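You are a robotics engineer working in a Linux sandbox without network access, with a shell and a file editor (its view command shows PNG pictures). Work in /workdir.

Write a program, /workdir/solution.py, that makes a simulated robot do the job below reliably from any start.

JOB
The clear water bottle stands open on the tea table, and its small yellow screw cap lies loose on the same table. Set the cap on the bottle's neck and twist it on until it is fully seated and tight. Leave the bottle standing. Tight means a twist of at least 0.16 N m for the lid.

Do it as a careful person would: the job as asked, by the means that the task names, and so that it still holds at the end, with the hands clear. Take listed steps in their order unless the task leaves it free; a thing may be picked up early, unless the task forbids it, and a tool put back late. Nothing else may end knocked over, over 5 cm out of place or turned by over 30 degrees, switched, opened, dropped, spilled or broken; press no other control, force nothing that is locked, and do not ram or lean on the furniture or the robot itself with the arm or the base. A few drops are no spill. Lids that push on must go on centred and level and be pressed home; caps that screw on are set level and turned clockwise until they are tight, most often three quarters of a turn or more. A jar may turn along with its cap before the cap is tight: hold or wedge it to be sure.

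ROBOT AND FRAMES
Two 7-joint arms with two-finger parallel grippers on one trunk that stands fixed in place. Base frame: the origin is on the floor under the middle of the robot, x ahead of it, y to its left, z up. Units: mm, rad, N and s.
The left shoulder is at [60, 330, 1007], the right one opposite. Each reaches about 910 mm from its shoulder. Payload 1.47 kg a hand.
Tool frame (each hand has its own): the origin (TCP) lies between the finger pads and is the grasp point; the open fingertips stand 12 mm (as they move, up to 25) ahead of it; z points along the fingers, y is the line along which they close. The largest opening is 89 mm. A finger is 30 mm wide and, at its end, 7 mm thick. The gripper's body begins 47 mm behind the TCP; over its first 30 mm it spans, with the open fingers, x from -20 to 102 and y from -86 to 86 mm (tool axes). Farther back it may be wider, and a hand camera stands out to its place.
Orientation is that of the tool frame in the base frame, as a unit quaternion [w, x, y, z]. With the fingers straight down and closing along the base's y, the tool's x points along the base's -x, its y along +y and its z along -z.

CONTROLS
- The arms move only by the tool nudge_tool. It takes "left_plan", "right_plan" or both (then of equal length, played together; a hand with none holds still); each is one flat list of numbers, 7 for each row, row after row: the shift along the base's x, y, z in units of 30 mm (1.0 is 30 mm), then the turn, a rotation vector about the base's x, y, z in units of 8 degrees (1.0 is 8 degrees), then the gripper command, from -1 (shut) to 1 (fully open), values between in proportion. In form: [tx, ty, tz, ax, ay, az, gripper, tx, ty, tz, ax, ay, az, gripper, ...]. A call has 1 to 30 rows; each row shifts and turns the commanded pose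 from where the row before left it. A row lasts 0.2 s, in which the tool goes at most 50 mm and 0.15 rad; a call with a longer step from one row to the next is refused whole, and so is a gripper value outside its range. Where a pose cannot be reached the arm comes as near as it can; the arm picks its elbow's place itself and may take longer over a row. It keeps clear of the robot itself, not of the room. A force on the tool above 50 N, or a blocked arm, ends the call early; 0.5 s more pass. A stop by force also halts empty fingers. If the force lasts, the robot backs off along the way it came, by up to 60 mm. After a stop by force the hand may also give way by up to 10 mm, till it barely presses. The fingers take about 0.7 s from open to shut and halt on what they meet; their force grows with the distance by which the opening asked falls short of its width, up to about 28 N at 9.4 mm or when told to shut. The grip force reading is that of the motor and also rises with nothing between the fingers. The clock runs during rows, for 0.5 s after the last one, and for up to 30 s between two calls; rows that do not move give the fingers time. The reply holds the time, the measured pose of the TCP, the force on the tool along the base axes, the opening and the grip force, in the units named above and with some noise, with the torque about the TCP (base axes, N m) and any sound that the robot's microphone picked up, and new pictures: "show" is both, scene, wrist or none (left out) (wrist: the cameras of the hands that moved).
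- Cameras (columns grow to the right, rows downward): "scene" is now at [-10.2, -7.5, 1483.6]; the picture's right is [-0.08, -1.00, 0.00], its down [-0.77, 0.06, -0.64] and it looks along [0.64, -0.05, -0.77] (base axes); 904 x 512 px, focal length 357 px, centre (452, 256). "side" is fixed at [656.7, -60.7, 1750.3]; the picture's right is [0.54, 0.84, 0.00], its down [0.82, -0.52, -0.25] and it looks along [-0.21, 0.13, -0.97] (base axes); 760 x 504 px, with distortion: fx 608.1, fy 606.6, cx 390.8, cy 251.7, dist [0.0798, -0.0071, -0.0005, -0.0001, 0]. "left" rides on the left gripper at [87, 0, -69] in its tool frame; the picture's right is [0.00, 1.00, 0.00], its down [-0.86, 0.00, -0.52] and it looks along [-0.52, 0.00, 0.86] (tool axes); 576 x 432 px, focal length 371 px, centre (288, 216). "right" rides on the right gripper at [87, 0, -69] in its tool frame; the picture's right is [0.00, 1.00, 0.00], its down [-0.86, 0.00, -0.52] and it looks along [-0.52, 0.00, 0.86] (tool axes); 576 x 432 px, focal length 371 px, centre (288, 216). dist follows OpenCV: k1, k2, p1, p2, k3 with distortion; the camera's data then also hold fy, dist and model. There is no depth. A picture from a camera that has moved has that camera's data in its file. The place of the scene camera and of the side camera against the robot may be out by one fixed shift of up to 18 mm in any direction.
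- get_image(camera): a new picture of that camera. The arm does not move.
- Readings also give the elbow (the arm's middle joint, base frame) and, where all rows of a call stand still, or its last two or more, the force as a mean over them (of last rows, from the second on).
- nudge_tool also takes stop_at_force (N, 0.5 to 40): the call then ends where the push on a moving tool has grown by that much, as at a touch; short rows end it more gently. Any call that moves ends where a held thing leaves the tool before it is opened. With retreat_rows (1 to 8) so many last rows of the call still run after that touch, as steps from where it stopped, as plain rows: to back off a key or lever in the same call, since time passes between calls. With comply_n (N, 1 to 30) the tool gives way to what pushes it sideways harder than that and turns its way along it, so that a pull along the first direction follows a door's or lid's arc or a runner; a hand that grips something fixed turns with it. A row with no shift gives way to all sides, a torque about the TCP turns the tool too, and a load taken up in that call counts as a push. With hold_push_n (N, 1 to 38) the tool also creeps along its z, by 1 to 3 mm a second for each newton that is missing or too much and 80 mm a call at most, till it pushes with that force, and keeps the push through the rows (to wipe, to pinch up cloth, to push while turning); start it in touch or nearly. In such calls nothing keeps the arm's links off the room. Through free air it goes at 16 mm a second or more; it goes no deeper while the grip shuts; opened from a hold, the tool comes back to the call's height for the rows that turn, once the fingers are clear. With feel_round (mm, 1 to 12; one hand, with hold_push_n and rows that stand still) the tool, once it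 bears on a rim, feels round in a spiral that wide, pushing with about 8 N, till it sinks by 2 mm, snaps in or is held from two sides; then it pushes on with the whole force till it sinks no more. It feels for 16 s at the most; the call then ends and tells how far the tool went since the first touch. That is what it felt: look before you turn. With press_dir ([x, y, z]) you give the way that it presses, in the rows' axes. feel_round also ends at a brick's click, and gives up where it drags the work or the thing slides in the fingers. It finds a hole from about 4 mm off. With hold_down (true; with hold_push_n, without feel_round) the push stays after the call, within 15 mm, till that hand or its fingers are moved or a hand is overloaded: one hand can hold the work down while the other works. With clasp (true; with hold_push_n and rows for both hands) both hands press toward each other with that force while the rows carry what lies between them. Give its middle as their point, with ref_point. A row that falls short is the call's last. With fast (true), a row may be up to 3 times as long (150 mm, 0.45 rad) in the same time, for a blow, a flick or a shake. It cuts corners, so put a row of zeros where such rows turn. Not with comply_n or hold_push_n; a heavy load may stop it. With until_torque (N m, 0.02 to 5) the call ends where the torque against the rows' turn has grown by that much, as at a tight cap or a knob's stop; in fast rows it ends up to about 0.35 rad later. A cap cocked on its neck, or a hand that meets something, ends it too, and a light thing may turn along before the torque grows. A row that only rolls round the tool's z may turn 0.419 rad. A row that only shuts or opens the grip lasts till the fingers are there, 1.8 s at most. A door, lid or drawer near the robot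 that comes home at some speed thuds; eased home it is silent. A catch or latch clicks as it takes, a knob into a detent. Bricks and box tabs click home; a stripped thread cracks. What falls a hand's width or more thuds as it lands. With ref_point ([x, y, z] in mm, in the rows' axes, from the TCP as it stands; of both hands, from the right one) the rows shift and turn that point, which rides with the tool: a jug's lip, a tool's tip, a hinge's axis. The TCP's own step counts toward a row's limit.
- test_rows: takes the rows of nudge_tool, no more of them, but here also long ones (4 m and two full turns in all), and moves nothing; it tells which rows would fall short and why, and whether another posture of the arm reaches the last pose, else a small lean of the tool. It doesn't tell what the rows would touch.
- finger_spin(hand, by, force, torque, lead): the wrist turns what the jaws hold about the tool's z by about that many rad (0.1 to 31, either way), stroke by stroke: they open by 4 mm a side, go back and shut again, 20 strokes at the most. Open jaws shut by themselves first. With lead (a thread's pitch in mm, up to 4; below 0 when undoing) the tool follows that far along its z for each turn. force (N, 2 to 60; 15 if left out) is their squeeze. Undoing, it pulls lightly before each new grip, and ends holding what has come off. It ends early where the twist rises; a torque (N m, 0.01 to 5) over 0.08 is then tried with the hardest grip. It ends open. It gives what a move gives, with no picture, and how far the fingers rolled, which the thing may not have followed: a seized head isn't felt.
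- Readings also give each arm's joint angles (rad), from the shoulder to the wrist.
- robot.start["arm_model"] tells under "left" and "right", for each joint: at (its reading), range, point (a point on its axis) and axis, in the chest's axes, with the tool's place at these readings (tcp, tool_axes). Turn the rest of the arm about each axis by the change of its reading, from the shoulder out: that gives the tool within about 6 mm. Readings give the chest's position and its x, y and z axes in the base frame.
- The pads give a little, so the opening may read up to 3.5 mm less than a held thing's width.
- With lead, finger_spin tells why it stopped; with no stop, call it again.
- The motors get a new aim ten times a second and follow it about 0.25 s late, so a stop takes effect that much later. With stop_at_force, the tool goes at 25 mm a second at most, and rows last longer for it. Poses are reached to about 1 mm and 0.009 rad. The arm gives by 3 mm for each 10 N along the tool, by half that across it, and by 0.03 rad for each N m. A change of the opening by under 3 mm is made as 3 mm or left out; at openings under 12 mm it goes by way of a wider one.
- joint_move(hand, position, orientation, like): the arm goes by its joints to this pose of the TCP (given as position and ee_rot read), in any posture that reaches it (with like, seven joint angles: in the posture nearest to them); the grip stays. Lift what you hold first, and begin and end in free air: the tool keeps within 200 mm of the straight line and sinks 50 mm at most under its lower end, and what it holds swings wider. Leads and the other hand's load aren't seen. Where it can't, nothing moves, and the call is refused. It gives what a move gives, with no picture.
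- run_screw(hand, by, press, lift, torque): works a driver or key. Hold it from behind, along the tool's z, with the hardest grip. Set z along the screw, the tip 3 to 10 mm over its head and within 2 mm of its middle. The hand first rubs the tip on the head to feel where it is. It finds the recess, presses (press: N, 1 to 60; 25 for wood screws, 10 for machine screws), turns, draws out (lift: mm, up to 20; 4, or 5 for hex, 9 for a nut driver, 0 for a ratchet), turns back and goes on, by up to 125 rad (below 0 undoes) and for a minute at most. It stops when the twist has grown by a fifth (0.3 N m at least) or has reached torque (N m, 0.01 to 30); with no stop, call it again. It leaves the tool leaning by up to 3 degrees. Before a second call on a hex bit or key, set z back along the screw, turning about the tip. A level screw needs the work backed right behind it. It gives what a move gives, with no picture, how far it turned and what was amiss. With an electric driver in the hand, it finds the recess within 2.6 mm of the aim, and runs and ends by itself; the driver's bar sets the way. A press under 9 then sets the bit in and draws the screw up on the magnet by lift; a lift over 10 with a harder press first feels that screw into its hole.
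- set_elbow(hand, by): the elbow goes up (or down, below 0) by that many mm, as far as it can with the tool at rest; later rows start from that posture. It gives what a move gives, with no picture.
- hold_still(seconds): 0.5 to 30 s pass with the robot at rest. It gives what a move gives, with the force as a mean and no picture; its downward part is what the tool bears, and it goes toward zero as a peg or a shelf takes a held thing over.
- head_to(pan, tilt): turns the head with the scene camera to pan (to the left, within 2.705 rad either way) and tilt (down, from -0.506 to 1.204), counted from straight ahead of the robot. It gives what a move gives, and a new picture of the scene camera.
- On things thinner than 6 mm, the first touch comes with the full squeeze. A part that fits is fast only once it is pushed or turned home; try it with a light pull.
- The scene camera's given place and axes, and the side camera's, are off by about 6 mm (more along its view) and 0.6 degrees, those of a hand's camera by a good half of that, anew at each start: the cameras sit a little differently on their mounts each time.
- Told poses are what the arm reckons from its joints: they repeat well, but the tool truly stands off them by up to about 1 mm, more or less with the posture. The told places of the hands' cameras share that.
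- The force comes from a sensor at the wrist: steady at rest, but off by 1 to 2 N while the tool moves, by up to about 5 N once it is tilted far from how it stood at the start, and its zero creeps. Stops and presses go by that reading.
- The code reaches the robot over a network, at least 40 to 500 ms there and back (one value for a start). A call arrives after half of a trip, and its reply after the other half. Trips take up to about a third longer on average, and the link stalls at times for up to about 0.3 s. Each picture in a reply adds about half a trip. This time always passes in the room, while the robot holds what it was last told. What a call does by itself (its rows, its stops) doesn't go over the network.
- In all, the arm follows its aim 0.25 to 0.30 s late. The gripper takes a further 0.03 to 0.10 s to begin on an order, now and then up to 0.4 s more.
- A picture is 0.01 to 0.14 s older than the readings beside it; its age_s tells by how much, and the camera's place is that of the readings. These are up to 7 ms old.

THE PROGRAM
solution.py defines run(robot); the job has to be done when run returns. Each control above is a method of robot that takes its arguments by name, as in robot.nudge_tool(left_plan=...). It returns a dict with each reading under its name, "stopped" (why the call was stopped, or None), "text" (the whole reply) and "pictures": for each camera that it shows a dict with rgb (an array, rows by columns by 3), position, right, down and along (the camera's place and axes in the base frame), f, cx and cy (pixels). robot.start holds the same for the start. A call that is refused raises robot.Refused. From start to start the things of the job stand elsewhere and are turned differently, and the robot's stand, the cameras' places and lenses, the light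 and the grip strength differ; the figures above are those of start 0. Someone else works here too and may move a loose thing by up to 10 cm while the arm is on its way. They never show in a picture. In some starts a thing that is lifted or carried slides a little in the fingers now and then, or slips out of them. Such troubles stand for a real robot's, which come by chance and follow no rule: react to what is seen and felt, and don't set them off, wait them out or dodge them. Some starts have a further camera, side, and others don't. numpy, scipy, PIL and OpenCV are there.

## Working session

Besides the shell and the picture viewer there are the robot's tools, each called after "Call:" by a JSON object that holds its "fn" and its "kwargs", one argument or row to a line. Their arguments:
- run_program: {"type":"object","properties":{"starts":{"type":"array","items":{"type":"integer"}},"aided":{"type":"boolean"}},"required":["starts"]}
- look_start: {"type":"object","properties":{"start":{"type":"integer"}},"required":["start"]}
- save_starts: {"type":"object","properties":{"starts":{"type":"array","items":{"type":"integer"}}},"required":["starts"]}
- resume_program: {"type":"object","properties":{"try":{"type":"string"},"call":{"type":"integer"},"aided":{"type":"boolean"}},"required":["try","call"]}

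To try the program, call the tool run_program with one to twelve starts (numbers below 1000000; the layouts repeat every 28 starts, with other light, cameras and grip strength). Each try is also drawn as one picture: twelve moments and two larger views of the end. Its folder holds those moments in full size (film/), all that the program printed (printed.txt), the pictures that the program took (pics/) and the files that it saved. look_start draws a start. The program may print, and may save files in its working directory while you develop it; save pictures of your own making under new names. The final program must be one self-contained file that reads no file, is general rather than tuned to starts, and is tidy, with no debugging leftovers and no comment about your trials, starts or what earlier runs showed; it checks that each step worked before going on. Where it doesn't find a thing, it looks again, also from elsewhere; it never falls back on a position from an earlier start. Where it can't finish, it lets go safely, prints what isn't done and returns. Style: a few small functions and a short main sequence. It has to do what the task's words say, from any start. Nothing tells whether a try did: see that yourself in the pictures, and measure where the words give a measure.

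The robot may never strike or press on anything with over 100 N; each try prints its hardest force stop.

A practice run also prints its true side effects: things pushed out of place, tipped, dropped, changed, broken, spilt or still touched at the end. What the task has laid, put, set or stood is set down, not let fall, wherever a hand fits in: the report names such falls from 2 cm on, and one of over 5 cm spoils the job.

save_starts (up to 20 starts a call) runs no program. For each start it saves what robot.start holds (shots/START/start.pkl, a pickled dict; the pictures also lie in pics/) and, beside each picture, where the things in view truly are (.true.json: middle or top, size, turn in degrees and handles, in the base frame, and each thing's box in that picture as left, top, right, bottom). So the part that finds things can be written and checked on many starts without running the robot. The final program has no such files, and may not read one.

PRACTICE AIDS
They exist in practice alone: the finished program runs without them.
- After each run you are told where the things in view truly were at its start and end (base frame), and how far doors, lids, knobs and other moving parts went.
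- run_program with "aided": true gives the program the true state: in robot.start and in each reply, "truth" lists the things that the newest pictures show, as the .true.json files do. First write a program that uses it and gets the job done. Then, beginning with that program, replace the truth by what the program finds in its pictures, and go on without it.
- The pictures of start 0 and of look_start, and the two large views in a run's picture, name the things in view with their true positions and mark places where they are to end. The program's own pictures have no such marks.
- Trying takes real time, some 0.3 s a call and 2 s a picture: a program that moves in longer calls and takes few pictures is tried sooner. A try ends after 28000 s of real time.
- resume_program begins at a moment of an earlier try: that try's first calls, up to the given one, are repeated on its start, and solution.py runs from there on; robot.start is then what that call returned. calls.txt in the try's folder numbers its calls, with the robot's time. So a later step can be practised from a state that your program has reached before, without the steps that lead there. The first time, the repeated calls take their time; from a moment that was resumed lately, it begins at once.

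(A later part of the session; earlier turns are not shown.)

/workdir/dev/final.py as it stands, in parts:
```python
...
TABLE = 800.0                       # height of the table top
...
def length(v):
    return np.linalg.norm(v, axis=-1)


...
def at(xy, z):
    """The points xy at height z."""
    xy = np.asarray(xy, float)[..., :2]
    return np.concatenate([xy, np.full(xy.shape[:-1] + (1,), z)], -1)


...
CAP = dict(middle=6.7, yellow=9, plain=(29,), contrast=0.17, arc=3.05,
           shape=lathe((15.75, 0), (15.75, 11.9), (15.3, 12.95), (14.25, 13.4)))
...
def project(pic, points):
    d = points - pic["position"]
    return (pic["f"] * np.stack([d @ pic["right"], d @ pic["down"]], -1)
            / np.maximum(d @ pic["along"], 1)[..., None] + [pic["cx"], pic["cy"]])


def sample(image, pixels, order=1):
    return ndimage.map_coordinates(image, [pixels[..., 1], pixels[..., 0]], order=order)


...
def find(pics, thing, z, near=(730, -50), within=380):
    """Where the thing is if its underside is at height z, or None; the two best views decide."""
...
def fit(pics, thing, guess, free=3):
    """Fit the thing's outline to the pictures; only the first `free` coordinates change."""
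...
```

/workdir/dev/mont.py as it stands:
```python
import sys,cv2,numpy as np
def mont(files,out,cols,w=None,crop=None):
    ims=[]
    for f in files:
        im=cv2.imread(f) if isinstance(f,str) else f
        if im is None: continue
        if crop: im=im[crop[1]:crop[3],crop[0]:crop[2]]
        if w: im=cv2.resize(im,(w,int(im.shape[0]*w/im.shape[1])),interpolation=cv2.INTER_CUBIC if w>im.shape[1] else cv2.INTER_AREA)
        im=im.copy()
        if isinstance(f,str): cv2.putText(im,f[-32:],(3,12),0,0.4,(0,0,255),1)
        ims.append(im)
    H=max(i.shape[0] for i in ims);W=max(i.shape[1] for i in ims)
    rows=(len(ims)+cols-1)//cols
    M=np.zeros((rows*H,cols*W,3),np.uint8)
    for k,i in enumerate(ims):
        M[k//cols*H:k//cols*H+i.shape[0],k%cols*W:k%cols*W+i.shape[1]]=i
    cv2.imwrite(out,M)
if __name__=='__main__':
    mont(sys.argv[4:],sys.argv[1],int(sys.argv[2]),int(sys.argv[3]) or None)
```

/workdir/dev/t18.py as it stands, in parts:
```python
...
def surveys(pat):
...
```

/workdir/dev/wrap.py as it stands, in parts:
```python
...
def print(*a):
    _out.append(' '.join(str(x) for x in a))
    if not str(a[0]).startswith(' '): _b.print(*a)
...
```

```bash
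cd /workdir; for s in 3 5 12 21 23 25; do grep -E "FLIP|go<tip<flip|go<flip" runs/017_start$s/dev.txt | sed -E 's/^\[([0-9]+)\] t=[0-9]+ . go<([a-z_]*).* p=\[([^]]*)\] F.* q=\[([^]]*)\](.*)/\2 \3 | \4 \5/' | tr -d ',' | awk -v s=$s '/FLIP/{h=$3;n=0;next}{n++; if(h!="-0.45"&&(n==2||n==3))printf "%s h=%.2f %s\n",s,h,substr($0,1,110)}'; done; cat > dev/t22.py <<'E'
import sys;sys.path.insert(0,'/workdir/dev')
from t18 import *
from mont import mont
ims=[]
for d,i,pics,tr in surveys('/workdir/runs/018_start12'):
    t=tr.get('lid')
    if t and abs(t[1]-729)<3 and abs(t[2]-106)<3:
        cap=np.array([733.3,110.4]);disc=np.stack(np.mgrid[-15:16,-15:16],-1)
        for pic in pics:
            xy=find([pic],CAP,TABLE,cap,20);u=project(pic,at(cap,806)).astype(int)
            ims.append(cv2.resize(pic['rgb'][max(u[1]-40,0):u[1]+40,max(u[0]-40,0):u[0]+40,::-1],(320,320)))
            if xy is None:print(None);continue
            top=at(disc,13.4)+fit([pic],CAP,at(xy,TABLE),free=2);red=sample(pic['rgb'][...,0]+1.0,project(pic,top))
            print(xy,np.percentile(red[length(disc)<12],10)/np.percentile(red[length(disc)<15],90))
mont(ims,'/workdir/dev/m.png',4,320)
E
python3 dev/t22.py
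```

```text
3 h=0.41 flip 669.3 4.4 842.6 | 1.4 1.1 -1.1 1.5 0.7 0.8 0.7   
3 h=0.41 tip 669.6 4.6 831.1 | 1.7 1.7 -1.4 1.7 0.7 0.4 1.2   
3 h=0.12 flip 670.2 5.5 844.4 | 1.4 1.1 -1.2 1.6 1.0 0.7 0.2   
3 h=0.12 tip 669.3 1.3 833.6 | 1.6 1.6 -1.2 1.8 1.2 -0.1 0.4   
5 h=-0.22 flip 570.4 97.4 841.8 | 1.7 0.8 -1.2 2.2 1.4 0.5 -0.7   
5 h=-0.22 tip 570.1 95.5 831.3 | 2.0 1.5 -1.3 2.3 3.1 0.5 -1.5   
5 h=-0.09 flip 568.8 96.7 841.2 | 2.7 -0.5 -2.2 2.2 -1.3 0.5 1.3   
5 h=-0.09 tip 570.3 96.7 831.0 | 2.7 -0.6 -2.2 2.4 -2.6 1.1 2.5   
12 h=0.04 flip 722.4 53.0 841.8 | 1.2 1.1 -1.0 1.5 0.9 0.6 0.0   
12 h=0.04 tip 722.3 51.9 832.2 | 0.9 1.1 -0.4 1.6 1.0 -0.7 -0.2   
21 h=-0.67 flip 673.6 50.3 842.5 | 1.0 0.7 -0.7 1.7 1.1 0.6 -1.0   
21 h=-0.67 tip 673.2 50.4 830.8 | 0.9 0.7 -0.6 2.0 2.7 0.8 -2.5   
21 h=0.14 flip 672.7 49.9 842.5 | 1.4 1.1 -1.1 1.7 1.0 0.6 0.1   
21 h=0.14 tip 673.4 51.1 831.4 | 1.4 1.3 -0.8 1.8 1.3 -0.4 -0.0   
23 h=0.20 flip 722.6 58.0 842.9 | 1.1 1.0 -0.8 1.5 0.5 0.6 0.4   
23 h=0.20 tip 722.6 57.7 829.7 | 1.4 1.5 -1.2 1.7 0.7 -0.1 0.8   
23 h=0.01 flip 721.8 58.3 842.2 | 1.1 1.0 -0.9 1.5 0.8 0.6 0.0   
23 h=0.01 tip 722.0 57.4 830.8 | 0.9 1.1 -0.3 1.7 0.9 -0.7 -0.1   
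25 h=-1.05 flip 671.9 50.8 841.3 | 1.0 0.8 -0.8 1.6 1.3 0.8 -1.5   
25 h=-1.05 tip 670.8 52.2 832.1 | 0.7 0.7 -0.5 1.9 2.2 1.1 -2.4   
25 h=-0.90 flip 671.2 52.8 843.1 | 1.1 0.8 -0.9 1.7 1.3 0.8 -1.3   
25 h=-0.90 tip 671.2 52.5 830.3 | 0.9 0.8 -0.7 2.0 2.4 1.1 -2.4   
[732.55 112.9 ] 0.8733262604709139
None
[732.63333333 110.65      ] 0.868444137256778
[733.57586207 110.4       ] 0.8845521178151512
```

View /workdir/dev/m.png

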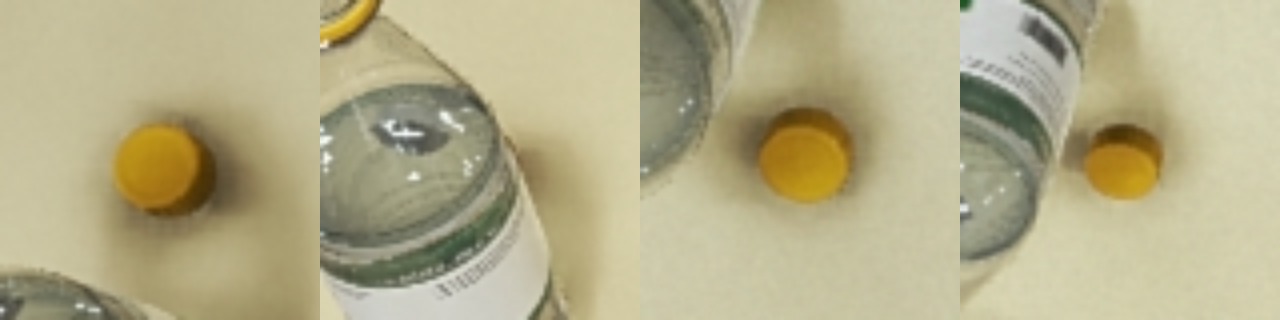

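```bash
cd /workdir; cat dev/final.py
```

```text
"""Screw the loose yellow cap onto the open water bottle.

The right hand stands the bottle where the left hand can work on it from above
and holds it; the left hand sets the cap on the neck and twists it tight.
Lengths are in mm and angles in rad, in the base frame.
"""
from collections import namedtuple

import cv2
import numpy as np
from scipy import ndimage, optimize, sparse
from scipy.spatial.transform import Rotation

TABLE = 800.0                       # height of the table top
RING = TABLE + 199.5                # underside of the yellow ring on the bottle's neck
RIM, SUNK, SEATED = 13.5, 7.1, 4.9  # cap's underside over RING: on the rim, on the thread, home
FINGER = 25.5                       # TCP over the underside of a cap that is held
SHADE = 2.9                         # shaded by the fingers, a held cap seems this much farther off
TORQUE = 0.25                       # N m
SHOULDER = {"left": np.array([60.0, 330.0]), "right": np.array([60.0, -330.0])}
HEADING = 0.25                      # the way that the left hand leans
NEAR_SIDE, FAR_SIDE = 0.0, 3.0      # its rolls that put its camera behind it and before it
CARRY, HOLD = (TABLE + 132, 0.44), (TABLE + 72, 0.12)  # right hand's grips: height, pitch
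CELL = 5.0
GRID = np.stack(np.mgrid[400:1050:CELL, -450:400:CELL], -1)

# The cap is None once it is on the neck; bare marks the cells of GRID that are free table.
Scene = namedtuple("Scene", "bottle cap top_up bare")


class Trouble(Exception):
    """A step did not work."""


def check(ok, trouble):
    if not ok:
        raise Trouble(trouble)


def length(v):
    return np.linalg.norm(v, axis=-1)


def unit(v):
    return v / length(v)


def at(xy, z):
    """The points xy at height z."""
    xy = np.asarray(xy, float)[..., :2]
    return np.concatenate([xy, np.full(xy.shape[:-1] + (1,), z)], -1)


# ---------------------------------------------------------------- moving

def downward(lean=0.0, roll=0.0, heading=HEADING):
    """Fingers down, tips leaning along the heading; the camera is behind them till they roll."""
    return Rotation.from_euler("ZYZ", [heading, np.pi - lean, -roll])


def forward(heading, pitch):
    """Fingers along the heading, dipping by `pitch`, with the camera on top."""
    return downward(np.pi / 2 - pitch, np.pi, heading)


def beside(bottle, grip, back=0.0, up=0.0):
    """The right hand's pose for a grip on the bottle, or so far short of it."""
    way = unit(bottle - SHOULDER["right"])
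    return at(bottle - back * way, grip[0] + up), forward(np.arctan2(way[1], way[0]), grip[1])


OPEN = {"left": 55, "right": 89}
REST = {"left": ([400, 150, 1220], downward()),
        "right": ([470, -170, 1180], forward(0.26, 0.3))}


class Hand:
    def __init__(self, robot, side):
        self.robot, self.side, self.reply = robot, side, robot.start
        self.jaws = 1.0

    def read(self, name):
        return np.array(self.reply[f"{self.side}_{name}"], float)

    @property
    def place(self):
        return self.read("position")

    @property
    def turn(self):
        return Rotation.from_quat(np.roll(self.read("ee_rot"), -1))

    @property
    def holding(self):
        return self.jaws == -1 and self.read("gripper_width") > 10

    def rows(self, poses, step):
        rows, place, turn = [], self.place, self.turn
        for to_place, to_turn in poses:
            shift, spin = to_place - place, (to_turn * turn.inv()).as_rotvec()
            n = int(max(length(shift) / step, length(spin) / 0.13)) + 1
            rows += n * [*(shift / n / 30), *(np.degrees(spin) / n / 8), self.jaws]
            place, turn = np.array(to_place, float), to_turn
        return [float(v) for v in rows]

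    def send(self, rows, **options):
        for i in range(0, len(rows), 210):
            self.reply = self.robot.nudge_tool(**{f"{self.side}_plan": rows[i:i + 210]}, **options)
            if self.reply["stopped"]:
                break
        return self.reply["stopped"]

    def go(self, *poses, step=40.0):
        """Move through the poses (place, turn) by `step` mm a row."""
        stopped = self.send(self.rows(poses, step))
        check(not stopped, f"the {self.side} hand was stopped: {stopped}")

    def reaches(self, *poses):
        reply = self.robot.test_rows(**{f"{self.side}_plan": self.rows(poses, 100.0)[:210]})
        return "every row is in reach" in reply["text"]

    def touch_down(self, depth, step, force=3.0):
        """Go down by `depth` at most, and tell whether something came to bear the hand."""
        rows = self.rows([(self.place - [0, 0, depth], self.turn)], step)
        stopped = self.send(rows, stop_at_force=force)
        check(not stopped or "force" in stopped, f"the {self.side} hand was stopped: {stopped}")
        return bool(stopped)

    def rise(self, by, step=10.0):
        self.go((self.place + [0, 0, by], self.turn), step=step)

    def grip(self, opening):
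        """Set the jaws and return the opening that they come to."""
        self.jaws = float(np.clip(opening / 44.5 - 1, -1, 1))
        self.send(3 * ([0.0] * 6 + [self.jaws]))
        return self.read("gripper_width")

    def spin(self, by):
        """Twist what is between the jaws, open them, and tell whether it came tight."""
        self.reply = self.robot.finger_spin(hand=self.side, by=by, force=25, torque=TORQUE * (1 + (by < 0)),
                                            lead=3 if by > 0 else -3)
        tight = "torque asked for" in str(self.reply["stopped"])
        self.grip(OPEN[self.side])
        return tight

    def withdraw(self):
        """Open, back away along the fingers, and go up to rest."""
        if self.place[2] < RING + 100:
            self.grip(OPEN[self.side])
            back = self.place - self.turn.apply([0, 0, 110])
            self.go((back, self.turn), (at(back, max(back[2], RING + 90)), self.turn), step=25)
        self.jaws = 1.0
        self.go(REST[self.side])

    def look(self):
        return self.robot.get_image(camera=self.side)["pictures"][self.side]


# ---------------------------------------------------------------- seeing

def lathe(*profile):
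    a = np.linspace(0, 2 * np.pi, 90, endpoint=False)
    return np.vstack([at(r * np.c_[np.cos(a), np.sin(a)], z) for r, z in profile])


# A yellow thing. For finding it: its middle's height, a radius that is yellow, radii that are
# not, and the least contrast. For measuring it: its shape, and how far round from its near side
# the outline is used.
CAP = dict(middle=6.7, yellow=9, plain=(29,), contrast=0.17, arc=3.05,
           shape=lathe((15.75, 0), (15.75, 11.9), (15.3, 12.95), (14.25, 13.4)))
BAND = dict(middle=1.5, yellow=15, plain=(6, 23), contrast=0.07, arc=1.2,
            shape=lathe((15.5, 0), (15.5, 3)))
CAPPED = dict(BAND, middle=15, yellow=10, plain=(25,), contrast=0.3)


def project(pic, points):
    d = points - pic["position"]
    return (pic["f"] * np.stack([d @ pic["right"], d @ pic["down"]], -1)
            / np.maximum(d @ pic["along"], 1)[..., None] + [pic["cx"], pic["cy"]])


def sample(image, pixels, order=1):
    return ndimage.map_coordinates(image, [pixels[..., 1], pixels[..., 0]], order=order)


def yellowness(pic):
    r, g, b = cv2.split(cv2.GaussianBlur(pic["rgb"].astype(np.float32), (0, 0), 0.6))
    return (np.minimum(r, 1.25 * g) - b) / (r + 25) * (g < 1.1 * r)


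def likeness(pic, thing, places):
    """How much the picture looks like the thing at each of the places, a grid of 2 mm."""
    flat = sample(yellowness(pic), project(pic, places + [0, 0, thing["middle"]]))
    dx, dy = np.mgrid[-30:31:2, -30:31:2]

    def mean(angle, radius):
        patch = (abs(np.hypot(dx, dy) - radius) <= 2) & (np.cos(np.arctan2(dy, dx) - angle) > 0.92)
        return cv2.filter2D(flat, -1, patch / patch.sum())

    sectors = [mean(a, thing["yellow"]) - np.max([mean(a, r) for r in thing["plain"]], 0)
               for a in np.arange(8) * np.pi / 4]
    return np.sort(sectors, 0)[1:6].mean(0)


def find(pics, thing, z, near=(730, -50), within=380):
    """Where the thing is if its underside is at height z, or None; the two best views decide."""
    xy = np.stack(np.mgrid[-within - 30:within + 30:2.0, -within - 30:within + 30:2.0], -1) + near
    scores = np.array([likeness(p, thing, at(xy, z)) for p in pics]) * (length(xy - near) < within)
    agreed = np.sort(ndimage.maximum_filter(scores, (1, 13, 13)), 0)[-2:].mean(0)
    if agreed.max() < thing["contrast"]:
        return None
    score = max(scores * (length(xy - xy[agreed == agreed.max()].mean(0)) < 30), key=np.max)
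    return xy[(score > 0.9 * score.max()) & (length(xy - xy[score == score.max()][0]) < 12)].mean(0)


def fit(pics, thing, guess, free=3):
    """Fit the thing's outline to the pictures; only the first `free` coordinates change."""
    centre = np.array(guess, float)
    for span in (6.0, 3.5, 2.0, 1.2):
        edges = []
        for pic in pics:
            down = project(pic, centre - [0, 0, 10]) - project(pic, centre)
            a = np.arctan2(down[1], down[0]) + np.linspace(-1, 1, 41) * thing["arc"]
            out = np.c_[np.cos(a), np.sin(a)]
            pixels = project(pic, thing["shape"] + centre)
            rim = pixels[(pixels @ out.T).argmax(0)]
            t = np.linspace(-span, span, 61) * pic["f"] / length(centre - pic["position"])
            across = sample(yellowness(pic), rim[:, None] + t[:, None] * out[:, None])
            if thing is CAPPED:
                across = np.maximum.accumulate(across[:, ::-1], 1)[:, ::-1]
            fall = np.maximum(-np.gradient(across, axis=1), 1e-6) ** 4
            edges.append((pic, out, (rim * out).sum(1) + fall @ t / fall.sum(1)))

        def misfit(step):
            points = thing["shape"] + centre + np.pad(step, (0, 3 - free))
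            return np.hstack([(project(p, points) @ out.T).max(0) - seen for p, out, seen in edges])

        centre[:free] += optimize.least_squares(misfit, np.zeros(free), loss="soft_l1", f_scale=0.3).x
    return centre


def locate(pic, thing, z, near, within, trouble, free=2):
    """Find the thing close to where it should be, and measure it."""
    xy = find([pic], thing, z, near[:2], within)
    check(xy is not None, trouble)
    return fit([pic], thing, at(xy, z), free)


def gap(pic, neck):
    """How much of the neck shows between the ring and the cap, on the camera's side."""
    way = pic["position"] - neck
    a = np.arctan2(way[1], way[0]) + np.linspace(-0.5, 0.5, 11)
    wall = neck[:2] + 15.5 * np.c_[np.cos(a), np.sin(a)]
    lines = np.array([at(wall, neck[2] + z) for z in np.arange(-4, 16, 0.1)])
    shade = sample(yellowness(pic), project(pic, lines))
    yellow = shade > 0.55 * shade.max()
    return 0.1 * np.median((np.maximum.accumulate(yellow) & ~yellow).sum(0))


def lies_top_up(pics, cap):
    """Whether the loose cap shows its even top, not its dark hollow or its side."""
    disc = np.stack(np.mgrid[-15:16, -15:16], -1)
    evenness = []
    for pic in pics:
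        xy = find([pic], CAP, TABLE, cap, 20)
        if xy is not None:
            top = at(disc, 13.4) + fit([pic], CAP, at(xy, TABLE), free=2)
            red = sample(pic["rgb"][..., 0] + 1.0, project(pic, top))
            evenness.append(np.percentile(red[length(disc) < 12], 10) / np.percentile(red[length(disc) < 15], 90))
    return np.percentile(evenness or [1], 75) > 0.88


def bare_table(pic, seed):
    """The cells of GRID that the picture shows as part of the smooth surface round the seed."""
    light = np.log(cv2.GaussianBlur(pic["rgb"].astype(np.float32), (0, 0), 1.2) + 20)
    slope = np.hypot(cv2.Sobel(light, -1, 1, 0), cv2.Sobel(light, -1, 0, 1)).max(-1) / 8
    smooth = ndimage.binary_opening((slope < 0.013) & (pic["rgb"][..., 1] > 70), iterations=4)
    parts = ndimage.grey_dilation(ndimage.label(smooth)[0], size=5)
    parts = sample(parts, project(pic, at(GRID, TABLE)), order=0)
    votes = np.bincount(parts[length(GRID - seed) < 90], minlength=2)
    return (parts == 1 + votes[1:].argmax()) & votes[1:].any()


def read_scene(pics, first):
    """What the pictures show, or None if the bottle or the cap is missing from them."""
    bottle, cap = find(pics, CAPPED, RING), None
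    if bottle is None:
        bottle, cap = find(pics, BAND, RING), find(pics, CAP, TABLE)
        if bottle is None or cap is None:
            return None
    seed = next(p for p in (first and first.cap, cap, bottle) if p is not None)
    bare = np.any([bare_table(p, seed) for p in pics], 0) | (length(GRID - bottle) < 45)
    return Scene(bottle, cap, cap is None or lies_top_up(pics, cap), bare)


def survey(left, right, first):
    """Look over the table from four places, and from more while something is missing."""
    views = [(right, ([640, -170, 1200], forward(0.26, 0.87))), (right, REST["right"]),
             (left, ([550, 150, 1180], downward())), (left, REST["left"]),
             (right, ([560, -60, 1180], forward(0.6, 0.5))),
             (right, ([520, -300, 1180], forward(-0.1, 0.3))),
             (right, ([700, -30, 1200], forward(0.6, 0.87))),
             (left, ([560, 260, 1180], downward(0.3)))]
    pics = []
    for hand, pose in views:
        hand.go(pose)
        pics.append(hand.look())
        if len(pics) >= 4:
            hand.go(REST[hand.side])
            scene = read_scene(pics, first)
            if scene:
                return scene
    return None


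# ---------------------------------------------------------------- planning

def in_reach(xy, side):
    """Whether that hand can work on a bottle that stands at xy."""
    return length(xy - SHOULDER[side]) < {"left": 649, "right": 860}[side]


def clear_of(xy, cap, margin=0):
    """Whether a bottle at xy leaves room for the left arm at the cap."""
    way = unit(SHOULDER["left"] - cap)
    under_arm = cap + np.clip((xy - cap) @ way, 0, 300)[..., None] * way
    return (length(xy - cap) > 135 + margin) & (length(xy - under_arm) > 95 + margin)


def best_spot(bare, allowed, near, enough):
    """The allowed place with enough bare table round it, or else the most; None if there is none."""
    room = ndimage.distance_transform_edt(bare, sampling=CELL) * allowed
    score = np.minimum(room, enough) - 0.01 * length(GRID - near)
    return GRID.reshape(-1, 2)[score.argmax()] if room.flat[score.argmax()] > 15 else None


def work_spot(scene):
    """Where the bottle should stand to be closed, or None if the cap lies in the way."""
    def fits(xy):
        return in_reach(xy, "left") & in_reach(xy, "right") & (scene.cap is None or clear_of(xy, scene.cap))

    return scene.bottle if fits(scene.bottle) else best_spot(scene.bare, fits(GRID), SHOULDER["left"], 55)


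def cap_spot(first):
    """A roomy place for handling the cap, near where it lay at first."""
    span = length(GRID - SHOULDER["left"])
    spot = best_spot(first.bare | (length(GRID - first.cap) < 45), (590 < span) & (span < 750), first.cap, 85)
    check(spot is not None, "there is no free place for the cap")
    return spot


def parking_spot(scene, spot):
    """Where the bottle should stand while the cap is brought to the spot and turned over."""
    def fits(xy):
        clear = [clear_of(xy, p, margin=40) for p in np.linspace(scene.cap, spot, 4)]
        return in_reach(xy, "right") & np.all(clear, 0)

    return scene.bottle if fits(scene.bottle) else best_spot(scene.bare, fits(GRID), SHOULDER["right"], 60)


def route(bare, start, goal):
    """The way for the bottle that stays best over bare table."""
    disc = length(np.stack(np.mgrid[-9:10, -9:10], -1)) * CELL < 42
    cost = (1 + 25 * ndimage.convolve(1.0 - bare, disc / disc.sum())
            + 25 * ndimage.gaussian_filter(1.0 - bare, 40 / CELL))
    cost = (cost + np.maximum(length(GRID - SHOULDER["right"]) - 875, 0)).ravel()
    steps = [(i, j) for i in range(3) for j in range(-2, 3) if np.gcd(i, j) == 1 and (i, j) > (0, 0)]
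    offsets = [i * GRID.shape[1] + j for i, j in steps]
    graph = sparse.diags([np.hypot(*s) * (cost[k:] + cost[:-k]) for s, k in zip(steps, offsets)], offsets)
    first, last = (length(GRID - p).argmin() for p in (start, goal))
    towards = sparse.csgraph.dijkstra(graph.tocsr(), False, last, return_predecessors=True)[1]
    cells = [first]
    while cells[-1] != last:
        cells.append(towards[cells[-1]])
    return [*GRID.reshape(-1, 2)[cells[2:-1:2]], goal]


# ---------------------------------------------------------------- the bottle

def grip_bottle(right, bottle, grip):
    right.go(beside(bottle, grip), step=20)
    check(length(right.place[:2] - bottle) < 8, "the bottle is out of reach")
    right.grip(70)
    check(55 < right.grip(0) < 66, "the bottle was not gripped")


def carry_bottle(right, points):
    """Carry the bottle just above the table, lower it, and tell whether it stands."""
    right.go(*[beside(p, CARRY, up=18) for p in points], step=30)
    return right.touch_down(28, 3.0, force=5.0)


def move_bottle(right, scene, goal):
    """Stand the bottle at the goal, unless it is there already."""
    check(goal is not None, "there is no free place for the bottle")
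    if goal is scene.bottle:
        return
    bottle, top = scene.bottle, CAPPED if scene.cap is None else BAND
    for back, up in ((130, 170), (95, 65), (55, 38)):
        right.go(beside(bottle, CARRY, back, up))
        bottle = locate(right.look(), top, RING, bottle, 25, "the bottle has moved")[:2]
    points = route(scene.bare, bottle, goal)
    grip_bottle(right, bottle, CARRY)
    right.rise(18)
    if not carry_bottle(right, points):
        carry_bottle(right, [*points[::-1], bottle])
        raise Trouble("the bottle found nothing to stand on")
    right.withdraw()


# ---------------------------------------------------------------- the cap

def grip_cap(left, cap, later, lean=0.0, short=0.0):
    """Grip the cap from above, leaning as the reach for it and for the later points demands."""
    way = unit(cap - SHOULDER["left"])
    entry = at(SHOULDER["left"] + min(590, length(cap - SHOULDER["left"])) * way, RING + 90)
    points = [p + at(8 * way, 0) for p in (entry, at(cap, TABLE + 80), at(cap, TABLE + 20), *later)]
    turns = map(downward, np.arange(lean, 0.53, 0.065))
    turn = next((t for t in turns if left.reaches(*[(p, t) for p in points])), None)
    check(turn is not None, "the cap is out of reach")
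    left.grip(OPEN["left"])
    left.go((entry, turn), (at(cap, TABLE + 80), turn))
    cap = locate(left.look(), CAP, TABLE, cap, 25, "the cap has moved")
    left.go((cap + [-short, 0, 62], turn), step=10)
    left.touch_down(44, 2.5)
    check(left.place[2] < TABLE + 31.5, "the fingers did not get down round the cap")
    left.rise(2.8)
    check(10 < left.grip(0) < 35, "the cap was not gripped")


def lay_cap(left, spot, turn):
    left.go((at(spot, TABLE + 42), turn), step=15)
    left.touch_down(26, 2.0)
    left.grip(48)


def topple_cap(left):
    """Nudge a cap that stands on edge between the jaws both ways, so that it falls flat."""
    left.grip(OPEN["left"])
    above, across = left.place + [0, 0, 15], left.turn.apply([0, 36, 0])
    left.go(*[(above + k * across, left.turn) for k in (0, 1, -1)], step=5)


def turn_cap_over(left, spot):
    """Tip the cap onto its edge, take it anew, and tip it on till its top comes up."""
    way = unit(spot - SHOULDER["left"])
    heading, lean = np.arctan2(way[1], way[0]), np.arccos(-left.turn.apply([0, 0, 1])[2])
    left.go((at(spot, TABLE + 42), downward(lean, np.pi / 2)), (at(spot, TABLE + 42), downward(0.5, np.pi, heading)))
    lay_cap(left, spot, downward(1.535 - lean, np.pi, heading))
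    spot, steep = spot + 18 * way, downward(0.35, np.pi, heading)
    left.go((left.place + [0, 0, 7], left.turn), (at(spot, TABLE + 31), steep), step=8)
    check(left.grip(0) > 10, "the cap did not stay on its edge")
    lay_cap(left, spot, downward(1.2, np.pi, heading))
    left.go((left.place + [0, 0, 50], left.turn), (at(spot, TABLE + 80), steep))


def right_cap(left, right, scene, spot):
    """Bring a cap that lies badly to the spot, with its top up."""
    move_bottle(right, scene, parking_spot(scene, spot))
    grip_cap(left, scene.cap, [at(spot, TABLE + 42)], lean=0.3, short=4)
    if left.read("gripper_width") < 22:
        return topple_cap(left)
    left.go((at(left.place, TABLE + 42), left.turn), (at(spot, TABLE + 42), left.turn), step=20)
    return lay_cap(left, spot, left.turn) if scene.top_up else turn_cap_over(left, spot)


def seek_neck(left, bottle):
    """Lower the cap over the neck, trying close by wherever it lands on the rim."""
    turn, first, along = left.turn, left.look(), Rotation.from_euler("z", HEADING)
    neck = locate(first, BAND, RING, bottle, 25, "the bottle has moved")
    offsets = [(0.65 * i, 1.1 * j, 0) for i in range(-6, 7) for j in (-1, 0, 1) if (i + j) % 2 == 0]
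    offsets = along.apply(sorted(offsets, key=lambda o: np.hypot(o[0], 1.9 * o[1])))
    for tries in (7, len(offsets)):
        left.go((at(neck, RING + 75), turn), step=20)
        pic = left.look()
        neck = fit([first, pic], BAND, locate(pic, BAND, RING, neck, 12, "the bottle has moved"))
        held = locate(pic, CAP, left.place[2] - FINGER, left.place, 15, "the cap has slipped", free=3)
        aim = left.place + neck - held + along.apply([SHADE, 0, 0])
        for offset in offsets[:tries]:
            left.go((aim + offset + [0, 0, RIM + 3], turn), step=10)
            left.touch_down(14, 1.2)
            if left.place[2] - aim[2] < (RIM + SUNK) / 2:
                left.grip(OPEN["left"])
                return neck[:2]
    raise Trouble("the cap does not go over the neck")


def set_cap(left, bottle, cap):
    """Take the cap to the neck and set it on; where that fails, lay it back."""
    way = unit(cap - bottle)
    climb = [at(cap, TABLE + 80), at(bottle + min(160, length(cap - bottle)) * way, RING - 15),
             at(bottle + 70 * way, RING + 68)]
    grip_cap(left, cap, [*climb, at(bottle, RING + 75)])
    check(left.read("gripper_width") > 28, "the cap does not lie flat")
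    try:
        left.go(*[(p, left.turn) for p in climb], step=30)
        return seek_neck(left, bottle)
    finally:
        if left.holding:
            left.go(*[(p, left.turn) for p in (at(left.place, RING + 75), *climb[::-1])], step=30)
            lay_cap(left, cap, left.turn)


def reach_over(left, bottle):
    """Bring the open left hand over a cap that is on the neck already."""
    left.go((at(bottle, RING + 90), downward()))
    return locate(left.look(), CAPPED, RING, bottle, 25, "the bottle has moved")[:2]


def inspect(left, bottle, side):
    """With the open left hand round the cap: the neck's place and the gap under the cap."""
    left.go((at(bottle, RING + SUNK + FINGER), downward(roll=side)), step=5)
    pic = left.look()
    neck = locate(pic, CAPPED, RING, bottle, 20, "the cap is not on the neck")
    return neck[:2], gap(pic, neck)


def screw_cap(left, right, bottle):
    """Hold the bottle low down and twist the cap till it is both seated and tight."""
    near = inspect(left, bottle, NEAR_SIDE)[0]
    far = inspect(left, near, FAR_SIDE)[0]
    camera_error = (far - near) / 2
    right.go(beside(near + camera_error, HOLD, 120, 15))
    grip_bottle(right, near + camera_error, HOLD)
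    for _ in range(3):
        axis = inspect(left, far - camera_error, FAR_SIDE)[0] - camera_error
        left.go((at(axis, RING + SUNK + FINGER), downward(roll=FAR_SIDE)), step=5)
        tight = left.spin(9)
        if tight and all(inspect(left, axis, side)[1] < 1 for side in (FAR_SIDE, NEAR_SIDE)):
            return
        if tight:
            left.spin(-4)
    raise Trouble("the cap does not screw home")


# ---------------------------------------------------------------- the job

def close_bottle(left, right, scene, first):
    """Take the next step towards a closed bottle, and tell whether it is closed now."""
    goal = work_spot(scene)
    if scene.cap is not None and (goal is None or not scene.top_up):
        right_cap(left, right, scene, cap_spot(first))
        return False
    move_bottle(right, scene, goal)
    screw_cap(left, right, reach_over(left, goal) if scene.cap is None else set_cap(left, goal, scene.cap))
    return True


def let_go(left, right):
    """Set down what is held, and take both hands away."""
    for hand in (left, right):
        if hand.holding:
            hand.touch_down(28, 3.0, force=5.0)
        hand.withdraw()


def run(robot):
    left, right = Hand(robot, "left"), Hand(robot, "right")
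    right.go(([450, -220, 1200], downward(heading=-1.44)), ([470, -170, 1190], forward(0.26, 1.05)))
    first, closed = None, False
    for _ in range(20):
        scene = survey(left, right, first)
        if scene is None:
            print("The bottle or the cap is not to be seen.")
            break
        first = first or scene
        if closed and length(scene.bottle - first.bottle) < 45:
            print("Done: the cap is seated and tight, and the bottle stands in its place.")
            return
        try:
            if closed:
                move_bottle(right, scene, first.bottle)
            else:
                closed = close_bottle(left, right, scene, first)
        except Trouble as trouble:
            print(f"Trouble: {trouble}.")
        let_go(left, right)
    print("Not done:", "the bottle is not back in its place." if closed else "the cap is not screwed on.")
```

```bash
cd /workdir; cat dev/wrap.py; cat dev/exp_drop.py; cat dev/mk.sh; cat dev/v.sh; ls runs | tail -30
```

```text
# ---- development wrapper
import pickle as _pk, traceback as _tb, sys as _sys, builtins as _b
_run = run
_out = []
def print(*a):
    _out.append(' '.join(str(x) for x in a))
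    if not str(a[0]).startswith(' '): _b.print(*a)
def _spy(name, show):
    f = globals()[name]
    def g(*a, **k):
        r = f(*a, **k); print('   ' + name, show(r, a)); return r
    globals()[name] = g
_rd = lambda v: None if v is None else np.round(v, 1).tolist()
_spy('locate', lambda r, a: _rd(r)); _spy('gap', lambda r, a: _rd(r))
_spy('read_scene', lambda r, a: r and (_rd(r.bottle), _rd(r.cap), bool(r.top_up)))
for _n in ('work_spot', 'cap_spot', 'parking_spot'): _spy(_n, lambda r, a: _rd(r))
class _Proxy:
    def __init__(s, r):
        s.r, s.start, s.Refused, s.log, s.n = r, r.start, r.Refused, [], 0
    def __getattr__(s, name):
        def f(**k):
            rep = getattr(s.r, name)(**k); s.n += 1
            fr = _sys._getframe(1); who = []
            while fr and fr.f_code.co_name != '_dev':
                who.append(fr.f_code.co_name); fr = fr.f_back
            who = '<'.join(w for w in who[:-1] if w not in ('g', 'send', '<genexpr>', '<listcomp>'))
            h = k.get('hand') or k.get('camera') or ('left' if 'left_plan' in k else 'right')
            tr = [(t['name'][:3], *[int(v) for v in t['centre']], t.get('tilt'), int(t.get('yaw') or 0)) for t in (rep.get('truth') or []) if t['name'] in ('lid', 'water bottle')]
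            known = ('time_s', 'left_', 'right_', 'chest', 'head pan')
            x = [l for l in rep['text'].split('\n') if not l.startswith(known) and 'allow a turn' not in l and l != rep['stopped']]
            if name == 'get_image':
                s.log.append(dict(tag=who, cam=h, pic=rep['pictures'][h], truth=tr, state={a: b for a, b in rep.items() if a not in ('pictures', 'text')}))
                _out.append(f"[{s.n}] pic{len(s.log)-1} {h} {who} {tr}")
            elif name == 'test_rows':
                _out.append(f"[{s.n}] test {rep['text'][:100]!r}")
            else:
                _out.append(f"[{s.n}] t={rep['time_s']:.0f} {h[0]} {who} p={rep[h+'_position']} F={rep[h+'_contact_force']} Tz={rep[h+'_ft_torque'][2]} w={rep[h+'_gripper_width']} q={[round(v,1) for v in rep[h+'_joint angles']]} {rep['stopped'] or ''} {' | '.join(x)[:300]}")
                if name == 'finger_spin': _out.append('   keys ' + str([(a, b) for a, b in rep.items() if not a.startswith(('left', 'right', 'chest', 'text', 'truth', 'head'))]))
            return rep
        return f
def _dev(robot):
    p = _Proxy(robot)
    try:
        _run(p)
    except Exception:
        _out.append(_tb.format_exc()); _b.print('EXC', _tb.format_exc().splitlines()[-1])
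    finally:
        _pk.dump(p.log, open('log.pkl', 'wb')); open('dev.txt', 'w').write('\n'.join(_out) + '\n')
run = _dev

_seek = seek_neck; _drops = [3]
def seek_neck(left, bottle):
    if _drops[0] > 0:
        _drops[0] -= 1
        rng = np.random.default_rng()
        away = unit(left.place[:2] - bottle)
        left.go((at(bottle + 115 * away, TABLE + rng.uniform(120, 230)), Rotation.from_rotvec([*rng.uniform(-.3, .3, 2), 0]) * left.turn))
        print(' DROP', left.place)
        left.grip(55)
        raise Trouble('dropped on purpose')
    return _seek(left, bottle)
cd /workdir && cat dev/final.py dev/wrap.py > solution.py
#!/bin/sh
# usage: v.sh run from to
awk -v a=$2 -v b=$3 '{ if (match($0,/^\[[0-9]+\]/)) n=substr($0,2,RLENGTH-2)+0; if (n>=a && n<=b) print }' /workdir/runs/$1/dev.txt | grep -v '\] test' | sed -e 's/<close_bottle//' -e 's/ q=\[[^]]*\]//' -e 's/ Tz=[-0-9.]*//' | cut -c1-${4:-170}
015_start51
015_start55
016_start11
016_start12
016_start15
016_start18
016_start27
016_start3
016_start5
016_start7
017_start11
017_start12
017_start21
017_start23
017_start25
017_start27
017_start3
017_start5
018_start0
018_start12
018_start13
018_start16
018_start19
018_start20
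018_start22
018_start24
018_start26
018_start27
018_start3
018_start5
```

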